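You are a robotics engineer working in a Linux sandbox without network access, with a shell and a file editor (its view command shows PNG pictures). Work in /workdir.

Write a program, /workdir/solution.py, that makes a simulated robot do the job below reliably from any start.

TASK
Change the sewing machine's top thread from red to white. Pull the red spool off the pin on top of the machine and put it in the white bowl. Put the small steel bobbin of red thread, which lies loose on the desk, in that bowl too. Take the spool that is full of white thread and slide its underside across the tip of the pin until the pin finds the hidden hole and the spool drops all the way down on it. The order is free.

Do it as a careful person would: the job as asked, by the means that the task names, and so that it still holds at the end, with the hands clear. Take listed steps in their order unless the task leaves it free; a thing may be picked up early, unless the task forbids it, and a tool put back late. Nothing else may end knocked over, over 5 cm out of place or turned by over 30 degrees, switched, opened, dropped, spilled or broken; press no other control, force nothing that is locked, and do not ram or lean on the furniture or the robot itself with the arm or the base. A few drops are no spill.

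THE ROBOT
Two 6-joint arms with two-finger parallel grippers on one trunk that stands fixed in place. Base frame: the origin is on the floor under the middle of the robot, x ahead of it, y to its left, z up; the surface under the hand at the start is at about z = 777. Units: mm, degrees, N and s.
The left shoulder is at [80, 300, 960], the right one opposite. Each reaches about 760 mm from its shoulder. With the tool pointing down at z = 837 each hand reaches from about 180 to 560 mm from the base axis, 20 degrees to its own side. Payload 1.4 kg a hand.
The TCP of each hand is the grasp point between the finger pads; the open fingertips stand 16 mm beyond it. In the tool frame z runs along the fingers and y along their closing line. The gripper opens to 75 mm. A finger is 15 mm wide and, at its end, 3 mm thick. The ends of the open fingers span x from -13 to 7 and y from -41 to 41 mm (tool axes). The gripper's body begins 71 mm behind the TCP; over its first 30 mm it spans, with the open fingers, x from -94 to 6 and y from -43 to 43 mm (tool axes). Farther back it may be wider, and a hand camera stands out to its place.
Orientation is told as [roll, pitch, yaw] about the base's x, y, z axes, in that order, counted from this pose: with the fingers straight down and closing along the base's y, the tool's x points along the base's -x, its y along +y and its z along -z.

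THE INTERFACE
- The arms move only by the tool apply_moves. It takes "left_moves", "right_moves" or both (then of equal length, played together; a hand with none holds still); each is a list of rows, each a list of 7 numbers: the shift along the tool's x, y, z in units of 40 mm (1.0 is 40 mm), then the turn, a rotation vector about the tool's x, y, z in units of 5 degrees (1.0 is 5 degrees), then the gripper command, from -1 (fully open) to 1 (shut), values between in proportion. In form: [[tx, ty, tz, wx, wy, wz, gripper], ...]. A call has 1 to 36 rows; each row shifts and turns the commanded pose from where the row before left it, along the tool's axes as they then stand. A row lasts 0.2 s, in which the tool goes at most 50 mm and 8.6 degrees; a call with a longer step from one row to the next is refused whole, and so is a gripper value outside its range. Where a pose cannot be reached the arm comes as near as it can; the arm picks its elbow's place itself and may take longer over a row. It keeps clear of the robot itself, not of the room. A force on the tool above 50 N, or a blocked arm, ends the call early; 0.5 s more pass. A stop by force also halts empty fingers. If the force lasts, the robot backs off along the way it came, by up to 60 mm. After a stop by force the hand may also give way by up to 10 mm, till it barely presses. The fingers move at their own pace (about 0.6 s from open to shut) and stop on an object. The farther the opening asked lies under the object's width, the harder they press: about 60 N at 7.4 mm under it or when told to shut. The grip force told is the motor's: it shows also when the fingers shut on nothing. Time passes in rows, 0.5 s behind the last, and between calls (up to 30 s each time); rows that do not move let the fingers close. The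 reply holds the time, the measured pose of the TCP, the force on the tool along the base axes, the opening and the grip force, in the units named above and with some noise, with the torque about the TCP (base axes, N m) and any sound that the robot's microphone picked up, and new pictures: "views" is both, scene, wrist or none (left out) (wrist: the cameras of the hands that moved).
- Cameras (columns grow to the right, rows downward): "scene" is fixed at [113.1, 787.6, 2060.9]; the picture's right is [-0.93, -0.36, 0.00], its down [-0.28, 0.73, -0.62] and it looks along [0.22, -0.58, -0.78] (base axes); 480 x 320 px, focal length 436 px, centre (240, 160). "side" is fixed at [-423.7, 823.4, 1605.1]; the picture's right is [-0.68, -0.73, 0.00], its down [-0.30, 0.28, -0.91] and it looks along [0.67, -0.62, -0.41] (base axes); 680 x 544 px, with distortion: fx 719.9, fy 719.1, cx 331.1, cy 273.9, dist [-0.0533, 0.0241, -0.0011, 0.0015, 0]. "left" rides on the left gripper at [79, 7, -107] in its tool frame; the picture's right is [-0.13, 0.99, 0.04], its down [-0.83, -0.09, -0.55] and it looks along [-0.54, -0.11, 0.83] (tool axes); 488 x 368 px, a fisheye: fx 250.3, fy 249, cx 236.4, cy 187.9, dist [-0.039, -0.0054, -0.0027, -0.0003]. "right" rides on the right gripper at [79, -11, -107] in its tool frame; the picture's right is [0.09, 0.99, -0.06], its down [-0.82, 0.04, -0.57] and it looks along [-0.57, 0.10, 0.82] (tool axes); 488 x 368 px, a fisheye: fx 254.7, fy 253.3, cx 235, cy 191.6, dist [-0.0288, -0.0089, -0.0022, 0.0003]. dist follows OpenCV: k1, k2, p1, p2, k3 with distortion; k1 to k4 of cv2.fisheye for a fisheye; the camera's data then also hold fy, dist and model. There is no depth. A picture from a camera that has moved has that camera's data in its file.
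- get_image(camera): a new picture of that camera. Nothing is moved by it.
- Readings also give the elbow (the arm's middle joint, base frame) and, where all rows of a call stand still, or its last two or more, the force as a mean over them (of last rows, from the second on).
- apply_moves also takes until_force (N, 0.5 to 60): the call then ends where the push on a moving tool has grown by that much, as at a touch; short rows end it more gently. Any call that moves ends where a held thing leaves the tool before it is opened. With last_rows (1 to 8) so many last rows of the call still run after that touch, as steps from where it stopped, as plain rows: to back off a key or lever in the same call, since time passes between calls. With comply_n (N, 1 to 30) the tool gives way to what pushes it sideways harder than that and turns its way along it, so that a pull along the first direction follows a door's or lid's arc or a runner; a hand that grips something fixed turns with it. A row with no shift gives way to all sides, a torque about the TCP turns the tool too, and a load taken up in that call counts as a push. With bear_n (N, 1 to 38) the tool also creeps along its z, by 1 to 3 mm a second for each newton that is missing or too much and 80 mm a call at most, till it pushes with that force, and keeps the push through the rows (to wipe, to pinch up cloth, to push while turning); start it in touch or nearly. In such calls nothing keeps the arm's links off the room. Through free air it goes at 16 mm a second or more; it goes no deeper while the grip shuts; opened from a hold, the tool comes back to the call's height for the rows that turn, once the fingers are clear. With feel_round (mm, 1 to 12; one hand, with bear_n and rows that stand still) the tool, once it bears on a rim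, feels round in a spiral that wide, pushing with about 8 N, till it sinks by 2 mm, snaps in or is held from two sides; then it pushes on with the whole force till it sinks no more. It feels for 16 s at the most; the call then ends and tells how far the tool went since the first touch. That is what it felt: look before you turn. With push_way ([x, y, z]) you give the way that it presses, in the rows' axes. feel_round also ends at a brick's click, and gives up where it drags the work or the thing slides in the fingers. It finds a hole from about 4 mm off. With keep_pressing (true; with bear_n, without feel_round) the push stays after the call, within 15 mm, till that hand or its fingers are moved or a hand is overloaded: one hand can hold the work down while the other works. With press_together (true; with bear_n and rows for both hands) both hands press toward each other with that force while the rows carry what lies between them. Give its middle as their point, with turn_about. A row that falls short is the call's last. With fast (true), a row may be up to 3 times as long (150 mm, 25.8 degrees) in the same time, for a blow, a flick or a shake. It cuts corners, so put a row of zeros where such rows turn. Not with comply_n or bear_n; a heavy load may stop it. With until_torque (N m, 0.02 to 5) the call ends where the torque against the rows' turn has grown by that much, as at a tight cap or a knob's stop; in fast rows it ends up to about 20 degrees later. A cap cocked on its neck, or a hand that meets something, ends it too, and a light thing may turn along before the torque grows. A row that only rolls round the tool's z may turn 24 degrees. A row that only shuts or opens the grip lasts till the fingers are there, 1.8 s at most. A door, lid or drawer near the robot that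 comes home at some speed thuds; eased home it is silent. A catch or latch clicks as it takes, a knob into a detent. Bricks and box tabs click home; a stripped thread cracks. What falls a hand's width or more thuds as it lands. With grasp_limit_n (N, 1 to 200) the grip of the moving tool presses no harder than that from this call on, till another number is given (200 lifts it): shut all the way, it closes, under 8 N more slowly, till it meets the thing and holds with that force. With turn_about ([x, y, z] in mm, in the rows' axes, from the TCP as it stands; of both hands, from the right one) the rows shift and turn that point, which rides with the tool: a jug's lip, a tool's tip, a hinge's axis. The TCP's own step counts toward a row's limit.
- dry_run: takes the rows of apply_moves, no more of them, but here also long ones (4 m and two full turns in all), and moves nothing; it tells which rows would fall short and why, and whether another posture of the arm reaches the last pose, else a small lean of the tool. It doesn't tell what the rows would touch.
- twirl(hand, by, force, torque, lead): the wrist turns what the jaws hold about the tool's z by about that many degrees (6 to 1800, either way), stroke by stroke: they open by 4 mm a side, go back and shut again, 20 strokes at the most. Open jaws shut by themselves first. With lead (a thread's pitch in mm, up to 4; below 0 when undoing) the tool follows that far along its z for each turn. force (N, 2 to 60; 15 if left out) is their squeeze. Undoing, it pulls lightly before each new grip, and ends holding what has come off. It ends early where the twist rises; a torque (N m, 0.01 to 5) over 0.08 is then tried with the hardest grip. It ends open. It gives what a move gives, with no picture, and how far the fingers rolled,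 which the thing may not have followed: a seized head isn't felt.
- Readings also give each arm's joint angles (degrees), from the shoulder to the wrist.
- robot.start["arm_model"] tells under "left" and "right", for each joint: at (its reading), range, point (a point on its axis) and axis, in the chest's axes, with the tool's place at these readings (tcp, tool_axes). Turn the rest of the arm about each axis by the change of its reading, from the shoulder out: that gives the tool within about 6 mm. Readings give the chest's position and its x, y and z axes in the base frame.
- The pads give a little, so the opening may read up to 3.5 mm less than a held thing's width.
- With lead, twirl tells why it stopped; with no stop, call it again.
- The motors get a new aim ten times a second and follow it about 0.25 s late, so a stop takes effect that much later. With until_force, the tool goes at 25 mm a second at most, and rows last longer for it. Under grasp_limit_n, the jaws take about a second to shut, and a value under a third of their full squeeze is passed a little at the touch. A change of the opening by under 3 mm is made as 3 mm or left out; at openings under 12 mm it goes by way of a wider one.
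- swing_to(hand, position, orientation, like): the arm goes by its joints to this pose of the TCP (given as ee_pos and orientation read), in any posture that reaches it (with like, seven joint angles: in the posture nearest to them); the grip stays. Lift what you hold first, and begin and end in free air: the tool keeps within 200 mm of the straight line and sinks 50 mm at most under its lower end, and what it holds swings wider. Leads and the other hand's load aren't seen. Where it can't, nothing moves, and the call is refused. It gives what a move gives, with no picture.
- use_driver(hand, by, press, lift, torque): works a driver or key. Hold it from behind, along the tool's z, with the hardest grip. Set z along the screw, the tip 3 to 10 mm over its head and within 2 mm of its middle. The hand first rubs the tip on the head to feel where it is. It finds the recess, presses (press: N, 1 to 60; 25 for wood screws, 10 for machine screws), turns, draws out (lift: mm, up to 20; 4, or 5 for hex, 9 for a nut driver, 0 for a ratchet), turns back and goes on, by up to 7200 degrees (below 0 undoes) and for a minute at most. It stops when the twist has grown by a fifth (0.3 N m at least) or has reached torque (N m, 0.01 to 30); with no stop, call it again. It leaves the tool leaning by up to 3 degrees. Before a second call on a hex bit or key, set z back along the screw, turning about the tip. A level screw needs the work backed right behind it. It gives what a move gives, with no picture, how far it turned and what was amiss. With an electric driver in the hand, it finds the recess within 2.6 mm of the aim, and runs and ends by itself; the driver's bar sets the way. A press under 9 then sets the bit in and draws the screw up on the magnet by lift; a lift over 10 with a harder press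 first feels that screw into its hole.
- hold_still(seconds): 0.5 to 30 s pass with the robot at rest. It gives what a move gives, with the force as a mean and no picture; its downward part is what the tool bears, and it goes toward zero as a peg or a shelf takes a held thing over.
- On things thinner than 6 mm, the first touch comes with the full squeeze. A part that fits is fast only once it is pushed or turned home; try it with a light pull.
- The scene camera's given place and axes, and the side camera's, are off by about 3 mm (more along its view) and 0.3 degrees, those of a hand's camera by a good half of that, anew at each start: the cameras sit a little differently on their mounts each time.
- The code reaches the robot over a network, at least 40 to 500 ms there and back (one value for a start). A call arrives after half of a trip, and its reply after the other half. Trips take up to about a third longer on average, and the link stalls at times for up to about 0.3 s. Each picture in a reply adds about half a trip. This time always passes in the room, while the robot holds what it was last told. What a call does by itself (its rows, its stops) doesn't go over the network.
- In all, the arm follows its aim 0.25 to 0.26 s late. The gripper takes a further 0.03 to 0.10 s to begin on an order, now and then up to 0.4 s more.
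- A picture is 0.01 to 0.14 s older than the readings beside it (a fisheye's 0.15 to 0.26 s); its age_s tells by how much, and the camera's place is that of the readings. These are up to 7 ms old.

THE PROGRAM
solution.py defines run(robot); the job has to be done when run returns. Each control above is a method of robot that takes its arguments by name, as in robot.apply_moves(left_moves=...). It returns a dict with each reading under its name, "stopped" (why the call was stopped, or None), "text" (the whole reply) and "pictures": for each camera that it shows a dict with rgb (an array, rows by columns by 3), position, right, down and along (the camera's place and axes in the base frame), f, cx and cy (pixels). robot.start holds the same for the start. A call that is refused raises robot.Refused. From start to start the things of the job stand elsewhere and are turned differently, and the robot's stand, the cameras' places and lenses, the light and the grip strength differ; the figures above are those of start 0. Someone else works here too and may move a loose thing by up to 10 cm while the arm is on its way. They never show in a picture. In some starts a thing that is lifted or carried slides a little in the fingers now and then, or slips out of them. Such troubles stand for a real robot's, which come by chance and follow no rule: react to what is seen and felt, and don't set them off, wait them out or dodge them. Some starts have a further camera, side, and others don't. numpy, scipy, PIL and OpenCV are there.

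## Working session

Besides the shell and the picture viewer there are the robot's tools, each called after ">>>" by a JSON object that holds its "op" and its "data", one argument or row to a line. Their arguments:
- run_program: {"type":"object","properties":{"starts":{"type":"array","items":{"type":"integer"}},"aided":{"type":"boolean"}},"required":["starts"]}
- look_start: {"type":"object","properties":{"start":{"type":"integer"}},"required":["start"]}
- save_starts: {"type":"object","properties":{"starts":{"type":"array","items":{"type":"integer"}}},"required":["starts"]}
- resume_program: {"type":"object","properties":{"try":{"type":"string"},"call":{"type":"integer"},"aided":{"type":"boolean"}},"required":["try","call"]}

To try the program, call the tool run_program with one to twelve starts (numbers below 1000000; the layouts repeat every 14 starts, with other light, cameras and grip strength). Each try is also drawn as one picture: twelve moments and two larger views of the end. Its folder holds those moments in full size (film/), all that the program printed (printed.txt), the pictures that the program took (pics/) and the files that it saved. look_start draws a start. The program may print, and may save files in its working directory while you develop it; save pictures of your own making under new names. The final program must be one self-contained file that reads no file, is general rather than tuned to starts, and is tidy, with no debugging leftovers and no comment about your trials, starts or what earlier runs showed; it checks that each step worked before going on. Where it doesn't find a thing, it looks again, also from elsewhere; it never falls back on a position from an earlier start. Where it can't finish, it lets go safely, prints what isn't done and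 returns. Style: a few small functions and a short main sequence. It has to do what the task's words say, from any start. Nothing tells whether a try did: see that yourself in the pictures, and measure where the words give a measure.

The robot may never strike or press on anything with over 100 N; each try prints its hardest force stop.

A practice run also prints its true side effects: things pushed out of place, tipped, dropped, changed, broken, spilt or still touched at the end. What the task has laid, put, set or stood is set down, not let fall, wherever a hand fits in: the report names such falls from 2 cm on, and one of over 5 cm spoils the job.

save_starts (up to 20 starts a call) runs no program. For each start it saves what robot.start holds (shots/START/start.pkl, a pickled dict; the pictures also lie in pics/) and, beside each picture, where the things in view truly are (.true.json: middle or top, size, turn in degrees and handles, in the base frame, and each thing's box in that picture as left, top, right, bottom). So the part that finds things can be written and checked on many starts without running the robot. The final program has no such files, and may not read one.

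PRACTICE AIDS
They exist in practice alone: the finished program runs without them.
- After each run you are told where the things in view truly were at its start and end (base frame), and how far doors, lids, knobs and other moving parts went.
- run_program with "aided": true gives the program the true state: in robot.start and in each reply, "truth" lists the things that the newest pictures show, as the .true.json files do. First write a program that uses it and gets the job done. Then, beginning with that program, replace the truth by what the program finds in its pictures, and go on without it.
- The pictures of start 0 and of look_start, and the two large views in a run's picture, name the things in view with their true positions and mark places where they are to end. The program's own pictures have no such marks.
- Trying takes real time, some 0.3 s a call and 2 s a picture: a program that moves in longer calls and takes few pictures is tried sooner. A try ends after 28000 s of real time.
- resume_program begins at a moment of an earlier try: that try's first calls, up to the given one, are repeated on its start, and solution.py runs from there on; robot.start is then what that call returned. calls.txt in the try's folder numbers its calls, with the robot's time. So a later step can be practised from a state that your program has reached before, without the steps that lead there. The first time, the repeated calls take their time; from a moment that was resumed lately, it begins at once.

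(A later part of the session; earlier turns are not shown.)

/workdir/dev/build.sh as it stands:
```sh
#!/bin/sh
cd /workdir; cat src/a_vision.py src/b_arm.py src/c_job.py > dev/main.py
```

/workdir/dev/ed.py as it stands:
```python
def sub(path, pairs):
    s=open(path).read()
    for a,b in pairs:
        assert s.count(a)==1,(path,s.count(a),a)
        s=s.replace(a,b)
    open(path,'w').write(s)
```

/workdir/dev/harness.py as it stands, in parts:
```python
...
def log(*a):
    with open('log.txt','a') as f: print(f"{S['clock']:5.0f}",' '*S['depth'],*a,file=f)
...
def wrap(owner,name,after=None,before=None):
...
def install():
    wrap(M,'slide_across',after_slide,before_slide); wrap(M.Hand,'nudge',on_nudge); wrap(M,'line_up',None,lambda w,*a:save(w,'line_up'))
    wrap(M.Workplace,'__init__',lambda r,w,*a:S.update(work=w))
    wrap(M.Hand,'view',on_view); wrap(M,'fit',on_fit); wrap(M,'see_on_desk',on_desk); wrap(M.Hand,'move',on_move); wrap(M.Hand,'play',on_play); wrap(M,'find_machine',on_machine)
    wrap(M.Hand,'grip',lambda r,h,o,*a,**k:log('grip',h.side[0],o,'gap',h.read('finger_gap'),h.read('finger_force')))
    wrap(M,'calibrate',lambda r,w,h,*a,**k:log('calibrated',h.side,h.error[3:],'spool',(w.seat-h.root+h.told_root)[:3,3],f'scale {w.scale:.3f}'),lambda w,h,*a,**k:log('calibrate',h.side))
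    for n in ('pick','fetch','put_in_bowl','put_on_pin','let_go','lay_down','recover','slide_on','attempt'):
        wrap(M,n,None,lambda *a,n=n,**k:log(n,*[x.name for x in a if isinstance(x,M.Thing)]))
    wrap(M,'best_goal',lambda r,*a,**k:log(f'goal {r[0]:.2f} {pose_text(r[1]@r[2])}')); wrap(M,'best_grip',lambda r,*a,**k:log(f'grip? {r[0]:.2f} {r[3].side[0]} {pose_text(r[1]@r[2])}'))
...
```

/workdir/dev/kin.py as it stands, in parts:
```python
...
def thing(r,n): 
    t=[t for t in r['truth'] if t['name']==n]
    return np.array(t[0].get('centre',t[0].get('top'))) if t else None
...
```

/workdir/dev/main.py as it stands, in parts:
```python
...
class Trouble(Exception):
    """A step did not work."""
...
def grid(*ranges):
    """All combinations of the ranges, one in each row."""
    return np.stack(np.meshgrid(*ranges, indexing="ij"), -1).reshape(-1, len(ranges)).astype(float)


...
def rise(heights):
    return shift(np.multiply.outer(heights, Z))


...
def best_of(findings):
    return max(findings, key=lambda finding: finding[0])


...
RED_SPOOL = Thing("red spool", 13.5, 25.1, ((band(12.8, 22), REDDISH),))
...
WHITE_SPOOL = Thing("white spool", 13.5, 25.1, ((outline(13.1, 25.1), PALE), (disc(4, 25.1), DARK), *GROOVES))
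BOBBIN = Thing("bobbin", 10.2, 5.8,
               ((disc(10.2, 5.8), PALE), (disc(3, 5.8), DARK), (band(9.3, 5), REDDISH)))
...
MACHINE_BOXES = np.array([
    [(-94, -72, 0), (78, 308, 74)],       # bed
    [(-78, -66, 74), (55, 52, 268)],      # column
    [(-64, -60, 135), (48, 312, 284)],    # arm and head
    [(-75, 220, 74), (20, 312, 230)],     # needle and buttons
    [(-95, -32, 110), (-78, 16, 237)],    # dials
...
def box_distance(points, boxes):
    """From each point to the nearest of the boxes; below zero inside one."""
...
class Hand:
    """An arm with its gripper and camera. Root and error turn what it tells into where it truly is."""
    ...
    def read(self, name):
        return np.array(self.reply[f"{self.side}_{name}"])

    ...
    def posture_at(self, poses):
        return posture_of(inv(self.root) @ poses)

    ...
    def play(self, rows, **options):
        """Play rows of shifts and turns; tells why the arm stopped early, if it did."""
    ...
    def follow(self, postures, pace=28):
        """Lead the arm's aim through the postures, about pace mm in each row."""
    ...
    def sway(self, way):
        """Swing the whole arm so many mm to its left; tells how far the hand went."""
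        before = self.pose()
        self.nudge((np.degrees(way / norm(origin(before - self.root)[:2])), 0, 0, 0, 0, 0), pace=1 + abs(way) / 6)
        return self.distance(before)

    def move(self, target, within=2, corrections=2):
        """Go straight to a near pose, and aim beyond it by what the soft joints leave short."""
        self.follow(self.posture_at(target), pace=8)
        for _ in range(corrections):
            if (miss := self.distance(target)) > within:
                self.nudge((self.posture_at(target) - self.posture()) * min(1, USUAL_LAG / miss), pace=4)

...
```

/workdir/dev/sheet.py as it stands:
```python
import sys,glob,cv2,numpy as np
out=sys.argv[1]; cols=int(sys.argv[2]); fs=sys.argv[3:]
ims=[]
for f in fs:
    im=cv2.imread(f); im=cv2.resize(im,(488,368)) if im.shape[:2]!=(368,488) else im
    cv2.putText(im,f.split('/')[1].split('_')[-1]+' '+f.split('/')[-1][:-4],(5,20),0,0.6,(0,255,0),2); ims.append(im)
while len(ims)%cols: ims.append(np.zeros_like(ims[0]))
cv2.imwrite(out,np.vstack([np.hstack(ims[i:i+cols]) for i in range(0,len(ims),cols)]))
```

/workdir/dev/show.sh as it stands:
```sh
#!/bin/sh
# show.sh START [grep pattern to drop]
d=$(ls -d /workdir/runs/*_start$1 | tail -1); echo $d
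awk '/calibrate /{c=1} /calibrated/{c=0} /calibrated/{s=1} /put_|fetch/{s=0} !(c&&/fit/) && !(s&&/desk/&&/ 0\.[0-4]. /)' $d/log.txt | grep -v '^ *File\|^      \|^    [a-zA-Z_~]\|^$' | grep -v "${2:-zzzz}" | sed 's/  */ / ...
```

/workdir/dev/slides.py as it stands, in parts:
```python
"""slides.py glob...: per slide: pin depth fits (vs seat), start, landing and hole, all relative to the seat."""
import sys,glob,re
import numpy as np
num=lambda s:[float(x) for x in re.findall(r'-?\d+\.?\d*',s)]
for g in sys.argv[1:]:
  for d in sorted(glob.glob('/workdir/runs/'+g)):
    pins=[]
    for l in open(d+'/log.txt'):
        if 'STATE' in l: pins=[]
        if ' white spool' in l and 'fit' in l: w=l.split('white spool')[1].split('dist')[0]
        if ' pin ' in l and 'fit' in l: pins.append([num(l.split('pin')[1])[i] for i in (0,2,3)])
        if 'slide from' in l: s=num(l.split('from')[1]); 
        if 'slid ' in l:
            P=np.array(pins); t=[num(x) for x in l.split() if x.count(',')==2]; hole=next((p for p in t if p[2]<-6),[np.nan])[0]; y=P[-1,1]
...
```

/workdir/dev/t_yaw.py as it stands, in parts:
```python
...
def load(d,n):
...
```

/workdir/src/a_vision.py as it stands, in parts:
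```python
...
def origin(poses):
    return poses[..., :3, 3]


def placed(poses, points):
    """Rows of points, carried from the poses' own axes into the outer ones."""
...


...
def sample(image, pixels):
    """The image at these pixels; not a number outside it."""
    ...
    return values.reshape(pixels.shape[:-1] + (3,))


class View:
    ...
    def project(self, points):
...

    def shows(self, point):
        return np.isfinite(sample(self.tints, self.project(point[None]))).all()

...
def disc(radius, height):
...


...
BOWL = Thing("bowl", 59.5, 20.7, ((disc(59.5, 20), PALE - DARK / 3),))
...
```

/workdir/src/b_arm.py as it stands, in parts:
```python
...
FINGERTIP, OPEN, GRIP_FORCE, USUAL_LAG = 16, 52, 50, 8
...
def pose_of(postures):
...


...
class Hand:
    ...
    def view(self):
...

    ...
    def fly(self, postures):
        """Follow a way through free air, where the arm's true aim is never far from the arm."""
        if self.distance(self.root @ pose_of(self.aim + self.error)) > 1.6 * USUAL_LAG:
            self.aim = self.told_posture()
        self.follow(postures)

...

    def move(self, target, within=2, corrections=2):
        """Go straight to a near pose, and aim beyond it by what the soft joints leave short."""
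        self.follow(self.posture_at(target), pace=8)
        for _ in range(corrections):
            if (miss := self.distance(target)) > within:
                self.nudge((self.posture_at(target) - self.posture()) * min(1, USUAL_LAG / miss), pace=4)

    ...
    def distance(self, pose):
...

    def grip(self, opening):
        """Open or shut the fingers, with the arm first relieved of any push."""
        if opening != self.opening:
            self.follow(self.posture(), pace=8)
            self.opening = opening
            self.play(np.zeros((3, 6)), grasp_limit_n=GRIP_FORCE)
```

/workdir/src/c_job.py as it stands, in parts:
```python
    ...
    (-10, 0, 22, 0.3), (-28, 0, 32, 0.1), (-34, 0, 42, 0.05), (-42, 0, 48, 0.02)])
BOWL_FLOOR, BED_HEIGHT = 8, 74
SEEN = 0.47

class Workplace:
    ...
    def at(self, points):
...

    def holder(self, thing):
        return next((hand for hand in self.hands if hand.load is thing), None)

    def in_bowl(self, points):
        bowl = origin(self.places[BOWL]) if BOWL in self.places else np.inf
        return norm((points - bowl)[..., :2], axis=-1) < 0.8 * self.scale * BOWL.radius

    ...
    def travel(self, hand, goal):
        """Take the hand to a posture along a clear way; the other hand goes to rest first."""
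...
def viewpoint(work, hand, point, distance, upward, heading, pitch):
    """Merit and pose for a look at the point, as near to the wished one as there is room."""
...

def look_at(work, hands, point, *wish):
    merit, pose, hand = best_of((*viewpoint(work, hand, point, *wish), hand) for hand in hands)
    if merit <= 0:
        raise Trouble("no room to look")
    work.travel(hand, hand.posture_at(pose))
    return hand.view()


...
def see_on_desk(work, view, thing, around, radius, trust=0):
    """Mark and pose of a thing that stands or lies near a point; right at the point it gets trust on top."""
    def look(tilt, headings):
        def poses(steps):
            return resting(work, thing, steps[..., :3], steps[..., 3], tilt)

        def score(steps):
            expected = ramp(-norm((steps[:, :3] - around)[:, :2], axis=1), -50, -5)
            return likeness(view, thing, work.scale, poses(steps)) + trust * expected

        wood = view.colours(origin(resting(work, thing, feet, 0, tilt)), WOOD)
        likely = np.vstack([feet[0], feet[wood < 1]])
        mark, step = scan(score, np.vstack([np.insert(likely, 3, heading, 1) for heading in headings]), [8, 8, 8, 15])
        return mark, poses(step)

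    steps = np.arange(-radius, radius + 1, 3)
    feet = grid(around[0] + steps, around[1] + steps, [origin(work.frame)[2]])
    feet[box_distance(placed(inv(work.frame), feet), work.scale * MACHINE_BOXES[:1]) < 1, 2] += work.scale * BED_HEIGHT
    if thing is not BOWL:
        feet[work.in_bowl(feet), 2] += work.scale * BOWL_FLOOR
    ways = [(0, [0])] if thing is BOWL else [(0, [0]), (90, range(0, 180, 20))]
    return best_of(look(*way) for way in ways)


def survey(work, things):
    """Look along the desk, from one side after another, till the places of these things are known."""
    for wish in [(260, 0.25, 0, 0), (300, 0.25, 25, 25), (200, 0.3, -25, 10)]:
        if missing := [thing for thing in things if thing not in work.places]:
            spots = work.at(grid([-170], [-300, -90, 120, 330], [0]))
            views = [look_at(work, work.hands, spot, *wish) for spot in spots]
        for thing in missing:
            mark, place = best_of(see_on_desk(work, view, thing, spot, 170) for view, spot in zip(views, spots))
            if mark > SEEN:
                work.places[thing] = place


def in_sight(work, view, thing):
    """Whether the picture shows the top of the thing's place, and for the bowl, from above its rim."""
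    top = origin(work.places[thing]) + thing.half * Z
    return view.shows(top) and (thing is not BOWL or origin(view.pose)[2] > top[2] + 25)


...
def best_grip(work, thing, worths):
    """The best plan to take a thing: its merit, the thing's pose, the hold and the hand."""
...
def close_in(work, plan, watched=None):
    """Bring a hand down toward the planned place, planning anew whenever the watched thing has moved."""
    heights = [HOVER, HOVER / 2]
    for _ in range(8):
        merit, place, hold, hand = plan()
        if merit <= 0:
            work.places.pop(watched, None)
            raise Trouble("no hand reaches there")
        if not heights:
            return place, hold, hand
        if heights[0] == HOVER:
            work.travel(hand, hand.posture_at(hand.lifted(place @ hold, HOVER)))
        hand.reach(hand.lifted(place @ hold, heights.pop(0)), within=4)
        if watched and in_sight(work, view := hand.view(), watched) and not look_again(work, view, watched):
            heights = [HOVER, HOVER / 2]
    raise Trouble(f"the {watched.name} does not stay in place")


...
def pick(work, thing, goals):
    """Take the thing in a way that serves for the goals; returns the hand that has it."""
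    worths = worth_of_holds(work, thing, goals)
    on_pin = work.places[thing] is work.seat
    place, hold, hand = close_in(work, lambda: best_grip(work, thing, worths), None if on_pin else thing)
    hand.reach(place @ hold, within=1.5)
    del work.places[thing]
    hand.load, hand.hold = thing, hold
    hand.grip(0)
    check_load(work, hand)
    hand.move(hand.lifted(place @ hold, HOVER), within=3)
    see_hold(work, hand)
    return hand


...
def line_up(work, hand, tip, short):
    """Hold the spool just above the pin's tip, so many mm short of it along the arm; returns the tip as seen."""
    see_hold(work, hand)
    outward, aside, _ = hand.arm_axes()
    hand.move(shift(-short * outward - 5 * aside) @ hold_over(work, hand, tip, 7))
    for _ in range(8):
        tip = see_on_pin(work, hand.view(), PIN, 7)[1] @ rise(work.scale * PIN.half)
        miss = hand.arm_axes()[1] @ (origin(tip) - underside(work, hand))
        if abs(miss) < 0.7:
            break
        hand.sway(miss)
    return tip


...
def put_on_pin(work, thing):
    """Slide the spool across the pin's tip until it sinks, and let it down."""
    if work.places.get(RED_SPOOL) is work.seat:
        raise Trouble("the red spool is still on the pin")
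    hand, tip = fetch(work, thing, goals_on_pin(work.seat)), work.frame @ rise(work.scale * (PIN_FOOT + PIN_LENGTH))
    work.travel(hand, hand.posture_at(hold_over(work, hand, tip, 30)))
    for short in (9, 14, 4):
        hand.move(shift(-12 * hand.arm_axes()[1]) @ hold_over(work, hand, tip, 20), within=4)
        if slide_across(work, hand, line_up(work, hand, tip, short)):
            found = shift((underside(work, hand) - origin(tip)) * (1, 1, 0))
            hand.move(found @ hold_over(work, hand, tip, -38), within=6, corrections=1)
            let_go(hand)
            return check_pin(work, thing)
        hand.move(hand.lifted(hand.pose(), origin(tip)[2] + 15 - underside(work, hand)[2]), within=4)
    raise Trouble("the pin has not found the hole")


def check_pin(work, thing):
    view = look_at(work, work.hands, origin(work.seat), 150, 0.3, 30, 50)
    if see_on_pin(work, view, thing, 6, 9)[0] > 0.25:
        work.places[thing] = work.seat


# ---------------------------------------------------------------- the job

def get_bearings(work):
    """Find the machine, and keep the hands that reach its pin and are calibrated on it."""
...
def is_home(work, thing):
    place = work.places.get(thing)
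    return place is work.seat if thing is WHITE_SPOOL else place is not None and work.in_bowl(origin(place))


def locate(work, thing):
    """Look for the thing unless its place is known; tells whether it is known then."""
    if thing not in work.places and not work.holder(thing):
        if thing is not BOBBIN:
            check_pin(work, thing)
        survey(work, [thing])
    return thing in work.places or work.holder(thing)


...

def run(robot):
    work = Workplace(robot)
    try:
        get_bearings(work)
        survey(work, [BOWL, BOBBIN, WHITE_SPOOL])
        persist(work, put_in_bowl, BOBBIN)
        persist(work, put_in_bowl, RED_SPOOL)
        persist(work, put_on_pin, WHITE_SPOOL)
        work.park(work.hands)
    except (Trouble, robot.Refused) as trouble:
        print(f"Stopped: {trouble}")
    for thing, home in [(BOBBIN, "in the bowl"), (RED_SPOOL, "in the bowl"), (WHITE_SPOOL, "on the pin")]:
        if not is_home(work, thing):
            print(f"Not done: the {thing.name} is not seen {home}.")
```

```bash
cd /workdir && cp dev/main.py keep/main_022.py; python3 dev/slides.py '022*'; for s in 0 15 16 17 23 26 27; do grep -h "machine\|calibrated\|!!" runs/022_start$s/log.txt | sed 's/  */ /g' | cut -c1-130; done; sh dev/show.sh 27 'fit ' 140 | sed -n '/put_in_bowl red/,/let_go/p'
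```

```text
/022_start0 F n 4 mark 0.61 pin y [ 2  0  0  2  2 -3 -3 -2] z 1 | start -14 land -17 hole -17 | wig 21 | hold  0.49 off [ 2.4 -0.5 0.8] turn -2.7 
/022_start0 F n 4 mark 0.60 pin y [0 0] z 0 | start -15 land -16 hole -16 | wig 20 | hold  0.49 off [ 0.5 -0.3 0.1] turn -0.4 
/022_start0 T n 3 mark 0.59 pin y [ 3 -1 -1  3  0 -1 -2  0] z 6 | start -5 land 0 hole 0 | wig 7 | hold  0.50 off [-0.8 0.3 0.2] turn 0.0 
022_start15 F n 3 mark 0.62 pin y [ 1  0 -3] z 2 | start -10 land -12 hole -12 | wig 20 | hold  0.48 off [ 0.4 -0.1 -0.6] turn -5.3 
022_start15 F n 3 mark 0.61 pin y [ 1 -5  0] z 4 | start -14 land -16 hole -16 | wig 20 | hold  0.48 off [ 0.3 -0.4 1.1] turn 0.5 
022_start15 T n13 mark 0.61 pin y [-1  0 -1  0  0] z 3 | start -4 land 1 hole 7 | wig 7 | hold  0.49 off [ 0.4 -0.1 0.6] turn 0.3 
022_start16 T n15 mark 0.56 pin y [-2 -2] z -2 | start -8 land -8 hole 2 | wig 7 | hold  0.41 off [3.9 0. 2.9] turn -5.1 
022_start17 T n 3 mark 0.52 pin y [4 3 5 5 2 4 4 2] z -2 | start -11 land -2 hole -2 | wig 7 | hold  0.41 off [ 0.2 0.2 -0.2] turn -0.3 
022_start23 T n10 mark 0.59 pin y [ 0 -1 -3] z 2 | start -9 land -4 hole 0 | wig 6 | hold  0.46 off [ 4.8 -0.8 4. ] turn -5.3 
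022_start26 F n 3 mark 0.56 pin y [0 2 3 3 2 2 2 2] z -2 | start -14 land -16 hole -16 | wig 21 | hold  0.46 off [ 4.4 -0.5 3.3] turn -4.8 
022_start26 F n 3 mark 0.60 pin y [ 2 -1] z 1 | start -16 land -20 hole -20 | wig 18 | hold  0.47 off [-0.3 0.1 0.1] turn -0.5 
022_start26 T n12 mark 0.57 pin y [0 0] z -1 | start -5 land -1 hole 4 | wig 8 | hold  0.48 off [ 0.1 0.1 -0. ] turn 0.5 
022_start27 T n13 mark 0.57 pin y [1 1] z 1 | start -10 land -10 hole -1 | wig 6 | hold  0.46 off [-0.1 -0. 0.6] turn -0.5 
 8 machine [ 611.2 15.2 1089.6] tilt 0 hd -3 scale 1.027 true [607.0, 18.0, 1099.0] -2.0
 60 calibrated left [ 2.3 -1.2 -0. ] spool [ 604.1 21.2 1102. ] scale 1.036
 90 calibrated right [-2.9 -0.4 1.3] spool [ 621.1 17.9 1103.8] scale 1.036
 8 machine [ 633.4 -11. 1028.3] tilt 0 hd -5 scale 0.969 true [636.0, -1.0, 1031.0] -3.0
 59 calibrated right [-1. 2.1 0.1] spool [ 642.7 -7.1 1033.8] scale 0.971
 89 calibrated left [ 2.5 1.4 -1.4] spool [ 625.2 -7.5 1036.8] scale 0.971
 8 machine [ 686.5 -454.4 1135.1] tilt 0 hd -47 scale 1.070 true [703.0, -447.0, 1141.0] -45.0
 47 calibrated right [-1.7 0.8 2.6] spool [ 714.2 -448.7 1150.3] scale 1.081
 8 machine [536.5 -69.1 981. ] tilt 0 hd -4 scale 0.924 true [530.0, -67.0, 988.0] -5.0
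 59 calibrated right [ 0.5 -0.8 -3.3] spool [526.5 -65.2 989.6] scale 0.926
 92 calibrated left [-0.3 -1. -2.2] spool [538. -65.8 992.7] scale 0.926
 8 machine [ 734.6 301. 1107. ] tilt 0 hd 38 scale 1.043 true [744.0, 297.0, 1112.0] 39.0
 57 calibrated left [-2.1 1.5 0.7] spool [ 757.5 289.8 1113. ] scale 1.049
 8 machine [ 595.5 564.7 1122.4] tilt 0 hd 40 scale 1.058 true [595.0, 563.0, 1129.0] 40.0
 56 calibrated left [ 3.2 -0.6 -2.1] spool [ 582.1 561.3 1135.4] scale 1.063
 8 machine [ 757.4 -194. 1116.2] tilt 0 hd -9 scale 1.052 true [762.0, -191.0, 1121.0] -7.0
 52 calibrated right [ 3.2 2.3 -0.1] spool [ 750.7 -202.2 1124.5] scale 1.057
 122 put_in_bowl red spool
 122 fetch red spool
 122 grip? 0.16 r [ 752.8 -193.3 1124. ] tilt 85 hd -9
 122 grip? 0.15 r [ 752.8 -193.3 1124. ] tilt 85 hd -9
 122 pick red spool
 122 grip? 0.16 r [ 752.8 -193.3 1124. ] tilt 85 hd -9
 138 move r [ 747.9 -192.5 1186. ] tilt 86 hd -9 err [ 2.6 0.1 -11.7] F [7.6 1.7 2.6] gap 51.8
 138 TROUBLE pick the right hand does not get where it is sent
 138 recover
 138 grip r 52 gap 51.8 0.0
 140 move r [ 745.5 -191.6 1235.5] tilt 77 hd -9 err [-0.2 -1.3 2.5] F [-8.8 -3.5 -3.3] gap 51.8
 140 put_in_bowl red spool
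 140 fetch red spool
 140 grip? 0.18 r [ 752.8 -193.3 1124. ] tilt 85 hd -9
 140 grip? 0.18 r [ 752.8 -193.3 1124. ] tilt 85 hd -9
 140 pick red spool
 140 grip? 0.18 r [ 752.8 -193.3 1124. ] tilt 85 hd -9
 148 move r [ 747.9 -192.5 1186. ] tilt 86 hd -9 err [ 0.7 1. -4. ] F [-1.6 -1.7 -2.5] gap 51.8
 148 grip? 0.22 r [ 752.8 -193.3 1124. ] tilt 85 hd -9
 150 move r [ 750.1 -192.9 1155.1] tilt 90 hd -9 err [-0.3 0.5 3.5] F [-12.5 -3. -4.4] gap 51.8
 150 grip? 0.25 r [ 752.8 -193.3 1124. ] tilt 85 hd -9
 154 move r [ 752.8 -193.3 1124. ] tilt 85 hd -9 err [ 1.7 0.7 -10.9] F [ 0.3 -0.1 -1.4] gap 51.8
 154 TROUBLE pick the right hand does not get where it is sent
 154 recover
 154 grip r 52 gap 51.8 0.0
 156 move r [ 749.8 -191.9 1175.2] tilt 87 hd -9 err [ 5.1 0.2 -14.1] F [9.1 2. 2.6] gap 51.8
 156 put_in_bowl red spool
 156 fetch red spool
 156 grip? 0.24 r [ 752.8 -193.3 1124. ] tilt 85 hd -9
 156 pick red spool
 156 grip? 0.24 r [ 752.8 -193.3 1124. ] tilt 85 hd -9
 160 move r [ 747.9 -192.5 1186. ] tilt 86 hd -9 err [ 0. -1.3 3.2] F [5.1 1.3 1.7] gap 51.8
 160 grip? 0.22 r [ 752.8 -193.3 1124. ] tilt 85 hd -9
 164 move r [ 750.1 -192.9 1155.1] tilt 90 hd -9 err [-1.8 -0.8 4.4] F [-3. -1. -1.4] gap 51.8
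 164 grip? 0.25 r [ 752.8 -193.3 1124. ] tilt 85 hd -9
 167 move r [ 752.8 -193.3 1124. ] tilt 85 hd -9 err [-1.4 0.1 5.7] F [0.4 1.2 0.4] gap 51.8
 170 grip r 0 gap 27.8 45.7
 174 move r [ 747.9 -192.5 1186. ] tilt 86 hd -9 err [ 0.2 -0.5 2.7] F [-3.3 -0.7 -0.7] gap 27.8
 174 goal 0.39 [ 577.6 -428.8 840.1] tilt 22 hd -15
 174 goal 0.39 [ 577.6 -428.8 840.1] tilt 22 hd -15
 185 move r [ 577.6 -428.8 902.1] tilt 22 hd -15 err [-0.3 -0.1 -0.5] F [-8.4 1.5 -1.1] gap 27.8
 185 desk v21 bowl 0.87 [ 594.9 -430.3 812.3] tilt 0 hd -9 off [2.3 2.8] dz 3.1
 185 goal 0.63 [ 579.9 -426.1 838.4] tilt 22 hd -15
 186 move r [ 579.9 -426.1 869.4] tilt 22 hd -15 err [ 1. -2.7 2.3] F [ 5.3 -0.4 0.2] gap 27.8
 186 desk v22 bowl 0.83 [ 594.6 -430.6 812.8] tilt 0 hd -7 off [-0.2 -0.4] dz 3.6
 186 goal 0.65 [ 579.6 -426.5 838.9] tilt 22 hd -15
 190 move r [ 579.6 -426.5 838.9] tilt 22 hd -15 err [ 2.2 -1.2 -1. ] F [ 7.1 -3. 2.1] gap 27.8
 190 let_go
```

```bash
cd /workdir && awk '$2>=135 && $2<=175' runs/022_start27/trace.txt | sed 's/  */ /g; s/\[ /[/g' | cut -c1-150
```

```text
62 135 r 28 aim [13.8 435.2 259. 82. 20.4 -1.7] lag [-0.4 -1.3 -2.3 0.8 0.2 -0.2] tcp [-2.1 -4.8 -5.7] F [-14.1 0. -5.3]
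63 135 r 1 aim [13.8 435.2 259. 82. 20.4 -1.7] lag [-0.3 -0.8 -2.8 1. 0.2 -0.2] tcp [-1.6 -4.5 -7. ] F [-7.8 0.1 -3.2]
64 136 r 2 aim [13.5 434.4 256.3 83. 20.6 -1.9] lag [-0.2 -4.6 3.7 -0.4 0. -0.4] tcp [-4.8 -3.2 5.2] F [7.9 0.7 2.7]
65 138 r 2 aim [13.5 431.9 260.5 82.1 20.5 -2. ] lag [-0.2 -6.6 8.1 -1.2 0. -0.2] tcp [-6.6 -3. 13. ] F [7.8 -0.2 2.6]
66 140 r 7 aim [14.1 432.7 270.5 72.6 20.1 -6. ] lag [0.1 0.5 -2.2 0.1 0.1 -0.1] tcp [0.6 1.2 -2.5] F [-9.4 -1.3 -3.3]
67 145 r 2 aim [13.8 435.2 259. 82. 20.4 -1.7] lag [0.1 -4.1 3.9 -0. 0.1 0.4] tcp [-4. 0.7 4. ] F [12.5 0.3 4.8]
68 146 r 1 aim [13.8 435.2 259. 82. 20.4 -1.7] lag [0.1 -4.1 4. -0.1 0.2 0.4] tcp [-4.1 0.5 4.5] F [5.9 0.5 2.2]
69 147 r 2 aim [13.8 431. 263. 81.9 20.6 -1.3] lag [0.1 -6.1 7.5 -1. 0.3 0.2] tcp [-6. 0.9 11.3] F [15.6 0.5 5.2]
70 148 r 2 aim [13.9 429. 266.5 81. 20.6 -1.5] lag [0.1 -7.1 9. -1.6 0.4 0.1] tcp [-7.1 0.2 15.4] F [-2. -1.3 -2.5]
71 150 r 5 aim [13.6 439.4 246.1 86.5 20.2 0. ] lag [-0.1 0.4 -2.2 0.3 0. 0.3] tcp [0.2 -0.6 -3.5] F [-12.9 0. -4.4]
72 152 r 5 aim [13.3 446.6 237.6 92.2 19.9 2.2] lag [-0.2 0.3 -4.1 0.7 -0.3 0.1] tcp [-0.2 -1.6 -6.8] F [5.3 0.6 2.9]
73 153 r 2 aim [13.1 446.9 233.5 92.9 19.6 2.3] lag [-0.2 -2.6 2.1 -0.3 -0. 0.3] tcp [-2.3 -1.8 3.5] F [0. 0.6 -0.5]
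74 154 r 2 aim [13.1 444.7 238.2 92.1 19.8 2.4] lag [-0.1 -4.5 7.9 -1. 0.2 0.2] tcp [-3.8 -2.1 12.1] F [0.3 -0.2 -1.4]
75 156 r 7 aim [13.7 437.5 254. 83.4 20.1 -1.4] lag [0.1 -5.8 8.1 -1.5 0.2 -0.3] tcp [-5.4 1. 14.1] F [9.3 -0.2 2.6]
76 159 r 1 aim [13.8 435.2 259. 82. 20.4 -1.7] lag [0.2 0.8 -2.6 0.2 0.4 -0.3] tcp [0.5 1.3 -3.4] F [4.3 -0.4 0.2]
77 160 r 1 aim [13.8 435.2 259. 82. 20.4 -1.7] lag [0.2 0.7 -2.5 0.2 0.4 -0.3] tcp [0.4 1.2 -3.3] F [5.3 0.1 1.7]
78 162 r 4 aim [13.6 439.4 246.1 86.5 20.2 0. ] lag [0. 2.9 -5.4 1.7 0.3 0.7] tcp [2. 0. -12.3] F [5.1 -0. 2.3]
79 163 r 2 aim [13.6 441.3 242.6 87.6 20.5 0.5] lag [0. 3.9 -6.7 1.4 -0. 0.5] tcp [3.3 0.7 -12.6] F [-10.2 -0.3 -5.2]
80 164 r 2 aim [13.6 443.3 239.4 88. 20.2 0.6] lag [-0. 5.8 -9.7 1.8 -0.3 0.7] tcp [5.3 1. -16.9] F [-3.2 -0.3 -1.4]
81 165 r 3 aim [13.3 446.6 237.6 92.2 19.9 2.2] lag [-0.1 7.5 -12.7 2.6 -0.2 0.8] tcp [5.6 -0.3 -23.1] F [1.1 0.6 1.1]
82 166 r 2 aim [13.2 449.2 233.2 93.1 19.8 2.4] lag [-0.1 5.7 -11.8 1.7 -0.4 0.6] tcp [4.5 -0.4 -18.8] F [0.3 1.1 -0.9]
83 167 r 2 aim [13.2 451.4 227.9 93.7 19.6 2.6] lag [-0.2 6.8 -13.1 2.1 -0.4 0.4] tcp [5.1 -0.7 -21.4] F [0.7 1.1 0.4]
84 168 r 3 aim [13.3 444.7 241. 91.6 20. 2.3] lag [-0.3 0. 1.6 -0.1 -0.2 0.1] tcp [0.1 -2.7 2.2] F [12.6 0. 2.6]
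85 170 r 3 aim [13.3 444.7 241. 91.6 20. 2.3] lag [-0.1 0.9 0.8 0.3 -0.1 0.1] tcp [0.7 -1. -0.5] F [3.1 0.2 0.1]
86 173 r 8 aim [13.8 435.2 259. 82. 20.4 -1.7] lag [-0.2 0.7 -2.8 0. -0.2 0. ] tcp [0.7 -2.3 -3. ] F [9.3 -1.2 2.9]
87 174 r 2 aim [13.5 435.9 256.2 82. 20.1 -1.7] lag [-0.2 0.7 -3.7 0.5 -0.3 0. ] tcp [0.7 -1.8 -5.7] F [-3.4 0.1 -0.7]
```

```bash
cd /workdir && sh dev/show.sh 15 'grip?' 140 | sed -n '/put_in_bowl red/,/put_on_pin/p' | tail -19; sh dev/show.sh 23 'grip?\|fit \|grip \|goal' 120 | grep -B2 TROUBLE; python3 - <<'EOF'
import pickle,glob
last=None
for f in sorted(glob.glob('/workdir/runs/022_start15/v_*.pkl')):
    t=pickle.load(open(f,'rb'))['truth'].get('button bowl',{}).get('centre')
    if t!=last: print(f[-7:],t)
    last=t
EOF
```

```text
 203 grip r 0 gap 24.4 49.8
 206 move r [ 628.4 -13.4 1099. ] tilt 70 hd 25 err [ 0.1 0.1 -1.4] F [-12.8 -5.6 -6.1] gap 24.4
 206 fit v28 red spool 0.58 off [-3.7 2.2 3.5] turn -7.1 dist 134
 206 goal 0.24 [ 418.2 -271.2 768.6] tilt 28 hd 6
 206 goal 0.24 [ 418.2 -271.2 768.6] tilt 28 hd 6
 214 move r [ 418.2 -271.2 830.6] tilt 28 hd 6 err [-0.9 0.9 3. ] F [-1.3 0.9 2.3] gap 23.7
 214 desk v29 bowl 0.80 [ 431.8 -266.6 745.4] tilt 0 hd -7 off [0.6 1.2] dz -1.0
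 214 goal 0.43 [ 418.8 -270.1 767.6] tilt 28 hd 6
 216 move r [ 418.8 -270.1 798.6] tilt 28 hd 6 err [2.1 0.1 3.1] F [-0.9 0.9 1.6] gap 23.7
 216 desk v30 bowl 0.78 [ 431.8 -266.2 743.9] tilt 0 hd -12 off [-0. 0.4] dz -2.5
 216 goal 0.41 [ 418.8 -269.7 766.1] tilt 28 hd 6
 219 move r [ 418.8 -269.7 766.1] tilt 28 hd 6 err [9.8 0.7 9.1] F [-2.9 0. 7.9] gap 23.7
 219 let_go
 222 grip r 39.7 gap 39.6 0.0
 225 move r [ 428.5 -268.6 838. ] tilt 30 hd 6 err [2. 1.1 1.9] F [ 3.8 0.4 -1.8] gap 39.6
 227 grip r 52 gap 51.7 0.0
 230 desk v31 bowl 0.87 [ 438.7 -266.8 746.8] tilt 0 hd 15 off [ 6.9 -0.6] dz 0.4
 230 desk v31 red spool 0.80 [ 431.7 -265.3 744.9] tilt 90 hd 10 off [-7. 1.5] dz 5.4
 230 put_on_pin white spool
 127 move l [728.2 78.3 910.5] tilt 71 hd -19 err [-0.6 -1.1 -0.1] F [-16.5 5.4 0.3] gap 19.6
 127 desk v18 bowl 0.42 [801.8 50.3 805.5] tilt 0 hd 10 off [ 25. -10.] dz 3.0
 127 TROUBLE put_in_bowl the bowl is no longer there
--
 152 move l [730.8 76.5 910.8] tilt 72 hd -19 err [-0.5 1.8 3.1] F [ 2.3 -1.4 0.4] gap 19.6
 152 desk v23 bowl 0.38 [813.8 44.6 803.3] tilt 0 hd 15 off [ 34. -13.8] dz 0.8
 152 TROUBLE put_in_bowl the bowl is no longer there
--
 240 move l [733.9 79.3 899.1] tilt 73 hd -19 err [ 2.7 -1.1 9.4] F [-0.9 0.8 1.8] gap 25.2
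 240 desk v33 bowl 0.35 [811.3 42.2 804.6] tilt 0 hd 15 off [ 34.7 -22. ] dz 2.2
 240 TROUBLE put_in_bowl the bowl is no longer there
001.pkl [439.0, -257.0, 749.0]
031.pkl [447.0, -256.0, 749.0]
```

```bash
cd /workdir && grep -h "bowl 0" runs/022_start23/log.txt | grep -v "off \[ *-\?[0-9]*\.[0-9]* *-\?[0-9]\{3\}" | sed 's/  */ /g' | cut -c1-100 | awk '$5>0.34'; python3 dev/sheet.py dev/s.png 3 runs/022_start23/o_0{18,33,28}.png
```

```text
 71 desk v11 bowl 0.53 [782.7 63.5 806.3] tilt 0 hd 12 off [131. -53.6] dz 3.9
 71 desk v13 bowl 0.42 [529.3 418.4 877. ] tilt 0 hd 14 off [147.9 -46.6] dz 74.6
 127 desk v18 bowl 0.42 [801.8 50.3 805.5] tilt 0 hd 10 off [ 25. -10.] dz 3.0
 141 desk v20 bowl 0.36 [794.8 64.7 804.4] tilt 0 hd -15 off [143.2 -52.4] dz 2.0
 141 desk v22 bowl 0.41 [506.6 484.6 877.1] tilt 0 hd 8 off [125.2 19.6] dz 74.6
 152 desk v23 bowl 0.38 [813.8 44.6 803.3] tilt 0 hd 15 off [ 34. -13.8] dz 0.8
 166 desk v25 bowl 0.35 [791.8 71.2 804.9] tilt 0 hd -1 off [140.1 -45.9] dz 2.5
 166 desk v27 bowl 0.41 [504.1 486.3 880.3] tilt 0 hd -15 off [122.7 21.3] dz 77.9
 178 desk v28 bowl 0.53 [781.6 55.7 808.6] tilt 0 hd -6 off [ 4.8 -4. ] dz 6.2
 199 desk v30 bowl 0.78 [776.6 64.2 808.2] tilt 0 hd 11 off [-5. 8.4] dz 5.8
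 240 desk v33 bowl 0.35 [811.3 42.2 804.6] tilt 0 hd 15 off [ 34.7 -22. ] dz 2.2
 254 desk v35 bowl 0.44 [793.5 64.7 805.3] tilt 0 hd 5 off [141.8 -52.4] dz 2.9
 254 desk v36 bowl 0.37 [684.4 355.6 884.1] tilt 0 hd -8 off [167.9 64.6] dz 81.7
 303 desk v44 bowl 0.79 [777.8 60.2 807.5] tilt 0 hd 15 off [-11. -3.9] dz 5.1
```

View /workdir/dev/s.png

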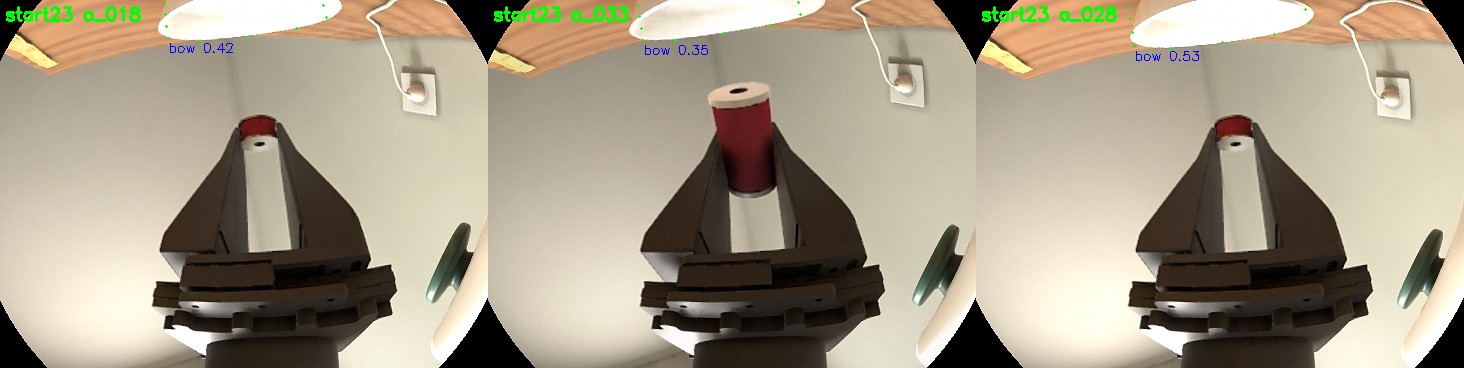

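```bash
cd /workdir && grep -c '!!' runs/0*/log.txt | grep -v ':0' ; grep -h '!!' runs/01[268]*/log.txt | sed 's/  */ /g' | cut -c1-150 | head -14; python3 - <<'EOF'
import sys; sys.path.insert(0,'dev')
from ed import sub
sub('src/a_vision.py',[('''    def shows(self, point):
        return np.isfinite(sample(self.tints, self.project(point[None]))).all()''','''    def shows(self, points):
        return np.isfinite(sample(self.tints, self.project(points))).all()''')])
sub('src/b_arm.py',[
('''        if self.distance(self.root @ pose_of(self.aim + self.error)) > 1.6 * USUAL_LAG:
''','''        if self.lag() > 3 * USUAL_LAG:
'''),
("within=2, corrections=2","within=2, corrections=4"),
('''        for _ in range(corrections):
            if (miss := self.distance(target)) > within:
''','''        for enough in within + np.arange(corrections):
            if (miss := self.distance(target)) > enough and self.lag() < 2.5 * USUAL_LAG:
'''),
('''    def grip(self''','''    def lag(self):
        return self.distance(self.root @ pose_of(self.aim + self.error))

    def grip(self'''),
])
sub('src/c_job.py',[
('''    """Whether the picture shows the top of the thing's place, and for the bowl, from above its rim."""
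    top = origin(work.places[thing]) + thing.half * Z
    return view.shows(top) and (thing is not BOWL or origin(view.pose)[2] > top[2] + 25)
''','''    """Whether the picture takes in the thing's whole rim, and that of the bowl from above."""
    rim = placed(work.places[thing], work.scale * disc(thing.radius, thing.half))
    return view.shows(rim) and (thing is not BOWL or origin(view.pose)[2] > rim[0, 2] + 35)
'''),
("for short in (9, 14, 4):","for short in (6, 11, 2):"),
])
sub('dev/harness.py',[("    wrap(M.Workplace,'__init__'","    wrap(M.Hand,'sway',lambda r,h,w:'trace' in S or log(f'sway {w:.1f} went {r:.1f}'))\n    wrap(M.Workplace,'__init__'")])
EOF
sh dev/build.sh; for s in 0 17 26; do grep " pin " runs/022_start$s/log.txt | head -8 | sed 's/.*off \[ *\([-0-9.]*\).*/\1/' | tr '\n' ' '; echo; done; n=$(grep STATE runs/022_start26/log.txt | head -1 | awk '{print $4}'); awk -v n=$n '$1>n && $1<n+22' runs/022_start26/trace.txt | sed 's/  */ /g; s/\[ /[/g' | cut -c1-150
```

```text
runs/011_start0/log.txt:1
runs/012_start0/log.txt:3
runs/012_start3/log.txt:1
runs/016_start0/log.txt:1
runs/016_start1/log.txt:11
runs/016_start12/log.txt:2
runs/016_start13/log.txt:1
runs/016_start2/log.txt:3
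runs/016_start9/log.txt:30
runs/020_start6/log.txt:2
 512 !! stopped in row 1 (left hand): the held thing left the tool; the commanded pose is now the measured one
 786 !! stopped in row 7 (left hand): the held thing left the tool; the commanded pose is now the measured one
 886 !! stopped in row 1 (left hand): the held thing left the tool; the commanded pose is now the measured one
 285 !! the left tool went since the first touch: [2.1, -0.4, -19.5]
 319 !! the left tool went since the first touch: [0.1, 0.0, -0.2]
 306 !! the left tool went since the first touch: [11.7, -6.3, -45.4]
 336 !! the left tool went since the first touch: [-2.4, 1.7, -1.5]
 364 !! the left tool went since the first touch: [8.9, -3.0, -25.6]
 399 !! the left tool went since the first touch: [0.4, 0.1, -1.2]
 405 !! stops so far: 1, the hardest at 97 N | stopped in row 2 (left hand): the force on the tool passed its limit at 97 N (the readings are from aft
 407 !! stops so far: 1, the hardest at 97 N
 409 !! stops so far: 1, the hardest at 97 N
 411 !! stops so far: 1, the hardest at 97 N
 413 !! stops so far: 1, the hardest at 97 N
-2.9 -3.1 -3.1 -2.9 -2. 0.2 1. 1.1 
0.6 -0.3 -1. -0.1 0.4 2.1 2.7 3.2 
-2.2 -2.1 -1.6 -0.9 -1.1 0.2 0.7 1.3 
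157 294 l 5 aim [28.3 325. 334.8 100.3 8.3 4.2] lag [0.2 -3.6 3.4 1.1 0. 0.5] tcp [-5.1 2.5 -0.9] F [-1.9 -0.1 -3.3]
158 295 l 3 aim [28.5 321.3 338.2 101.4 8.3 4.6] lag [0.2 -4. 3.9 1.3 -0.1 0.8] tcp [-5.8 3.2 -1.4] F [1.3 -0.9 -1.1]
160 297 l 4 aim [29.3 321.3 338.2 101.4 8.3 4.6] lag [0.2 -3.2 1.8 -0.8 -0.1 0.6] tcp [-1.8 2.9 4.8] F [-1.4 -0.7 -2.4]
162 298 l 2 aim [29.1 321.3 338.2 101.4 8.3 4.6] lag [0.2 -3.2 1.9 -0.8 -0. 0.6] tcp [-1.9 2.1 4.9] F [-1.3 0.3 -1.3]
164 299 l 2 aim [29. 321.3 338.2 101.4 8.3 4.6] lag [0.1 -3.3 1.9 -0.8 -0.1 0.6] tcp [-1.9 1.4 4.9] F [-1.2 0.3 -1.5]
166 300 l 2 aim [28.9 321.3 338.2 101.4 8.3 4.6] lag [-0. -3.3 1.9 -0.8 -0.1 0.6] tcp [-2. 0.2 4.9] F [3.1 0.7 2.6]
168 301 l 1 aim [28.8 321.3 338.2 101.4 8.3 4.6] lag [-0. -3.1 2. -0.8 -0.1 0.6] tcp [-1.8 0.3 5. ] F [1.7 -0.2 2.1]
170 303 l 2 aim [28.7 321.3 338.2 101.4 8.3 4.6] lag [-0.1 -3.1 2.1 -0.8 -0. 0.6] tcp [-1.9 -0.4 5.1] F [1.2 -0.5 0.3]
172 304 l 1 aim [28.6 321.3 338.2 101.4 8.3 4.6] lag [-0.2 -3.1 1.9 -0.8 0. 0.6] tcp [-1.8 -1.2 4.9] F [0.9 0.3 0.3]
174 305 l 2 aim [28.4 321.3 338.2 101.4 8.3 4.6] lag [-0.3 -3. 2.1 -0.8 -0.2 0.5] tcp [-1.7 -1.6 5.1] F [-3.3 1.9 -3.7]
175 310 l 21 aim [28.7 324.3 314.1 102.1 8.6 4.1] lag [-0. -2.8 1.9 -1.2 0. -0. ] tcp [-0.9 -0.2 6.4] F [3.6 1. 3. ]
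176 311 l 2 aim [28.7 327.1 320.2 103.3 8.5 4.1] lag [-0.1 1.9 0.5 -0.2 -0.1 0.1] tcp [2.3 -0.7 1.4] F [-5.2 0.3 -3.5]
```

```bash
cd /workdir && grep -h -A8 "let_go" runs/022_start*/log.txt | grep "desk" | grep -v " bowl" | awk '{print $4,$5,$6}' | tr '\n' ';' | cut -c1-400; echo; python3 - <<'EOF'
import sys; sys.path.insert(0,'dev')
from ed import sub
sub('src/c_job.py',[
('''    for _ in range(8):
        tip = see_on_pin''','''    for enough in np.linspace(0.7, 2, 8):
        tip = see_on_pin'''),
('''        if abs(miss) < 0.7:
            break
        hand.sway(miss)
''','''        if abs(miss) < enough:
            break
        hand.sway(0.8 * miss)
'''),
("BOWL_FLOOR, BED_HEIGHT = 8, 74\n","BOWL_FLOOR = 8\n"),
('''    feet = grid(around[0] + steps, around[1] + steps, [origin(work.frame)[2]])
    feet[box_distance(placed(inv(work.frame), feet), work.scale * MACHINE_BOXES[:1]) < 1, 2] += work.scale * BED_HEIGHT
''','''    feet = work.ground(around + grid(steps, steps, [100]))
'''),
('''    def holder(self''','''    def ground(self, points):
        """The points, let down onto the desk or the machine's body."""
        points = placed(inv(self.frame), points) / self.scale
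        tops = [high[2] * (points[:, 2] > high[2]) * np.all((low < points)[:, :2] & (points < high)[:, :2], 1)
                for low, high in MACHINE_BOXES[:3]]
        return self.at(np.c_[points[:, :2], np.max(tops, 0)])

    def holder(self'''),
('''    def in_bowl(self''','''    def on_pin(self, thing):
        return self.places.get(thing) is self.seat

    def in_bowl(self'''),
('''def look_at(work, hands, point, *wish):
''','''def look_at(work, hands, point, *wish):
    """A view of the point, by the hand that gets to the best viewpoint."""
'''),
('''    if merit <= 0:
        raise Trouble("no room to look")
    work.travel(hand, hand.posture_at(pose))
''','''    if merit > 0:
        work.travel(hand, hand.posture_at(pose))
'''),
('''    on_pin = work.places[thing] is work.seat
    place, hold, hand = close_in(work, lambda: best_grip(work, thing, worths), None if on_pin else thing)
''','''    place, hold, hand = close_in(work, lambda: best_grip(work, thing, worths), None if work.on_pin(thing) else thing)
'''),
("    if work.places.get(RED_SPOOL) is work.seat:\n","    if work.on_pin(RED_SPOOL):\n"),
('''def check_pin(work, thing):
''','''def check_pin(work, thing):
    """Look whether the spool sits on the pin, or has fallen near it."""
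'''),
('''        work.places[thing] = work.seat


''','''        work.places[thing] = work.seat
    else:
        work.note(thing, *see_on_desk(work, view, thing, origin(work.seat), 170))


'''),
('''            mark, place = best_of(see_on_desk(work, view, thing, spot, 170) for view, spot in zip(views, spots))
            if mark > SEEN:
                work.places[thing] = place
''','''            work.note(thing, *best_of(see_on_desk(work, view, thing, spot, 170) for view, spot in zip(views, spots)))
'''),
('''    def holder(self, thing):
''','''    def note(self, thing, mark, place):
        if mark > SEEN:
            self.places[thing] = place

    def holder(self, thing):
'''),
('''    place = work.places.get(thing)
    return place is work.seat if thing is WHITE_SPOOL else place is not None and work.in_bowl(origin(place))
''','''    if thing is WHITE_SPOOL:
        return work.on_pin(thing)
    return thing in work.places and work.in_bowl(origin(work.places[thing]))
'''),
("        if thing is not BOBBIN:\n","        if thing is not BOBBIN and not work.on_pin(RED_SPOOL):\n"),
])
sub('dev/harness.py',[("def run(robot):\n    install();",'''def inject():
    """Dev only: let each thing go once near the top of its first lift, to exercise the recovery."""
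    import os
    if not os.path.exists('/workdir/dev/INJECT'): return
    todo=set(open('/workdir/dev/INJECT').read().strip().split(',')); move=M.Hand.move
    def g(h,target,*a,**k):
        if h.load and h.load.name in todo:
            todo.discard(h.load.name); h.follow(h.posture_at(M.rise(-4)@target),pace=8); log('INJECT drop')
            h.opening=45; h.play(np.zeros((2,6))); h.follow(h.posture_at(target),pace=8); h.opening=0; h.play(np.zeros((2,6))); raise M.Trouble('injected')
        return move(h,target,*a,**k)
    M.Hand.move=g
def run(robot):
    inject(); install();''')])
EOF
sh dev/build.sh; echo "bobbin,red spool,white spool" > dev/INJECT
```

```text
bobbin 0.54 [;red spool 0.78;white spool 0.73;bobbin 0.49 [;red spool 0.80;white spool 0.69;bobbin 0.55 [;red spool 0.78;white spool 0.69;bobbin 0.49 [;red spool 0.80;bobbin 0.56 [781.6;red spool 0.72;white spool 0.72;bobbin 0.61 [726.3;red spool 0.75;white spool 0.68;bobbin 0.56 [;red spool 0.66;white spool 0.72;
```

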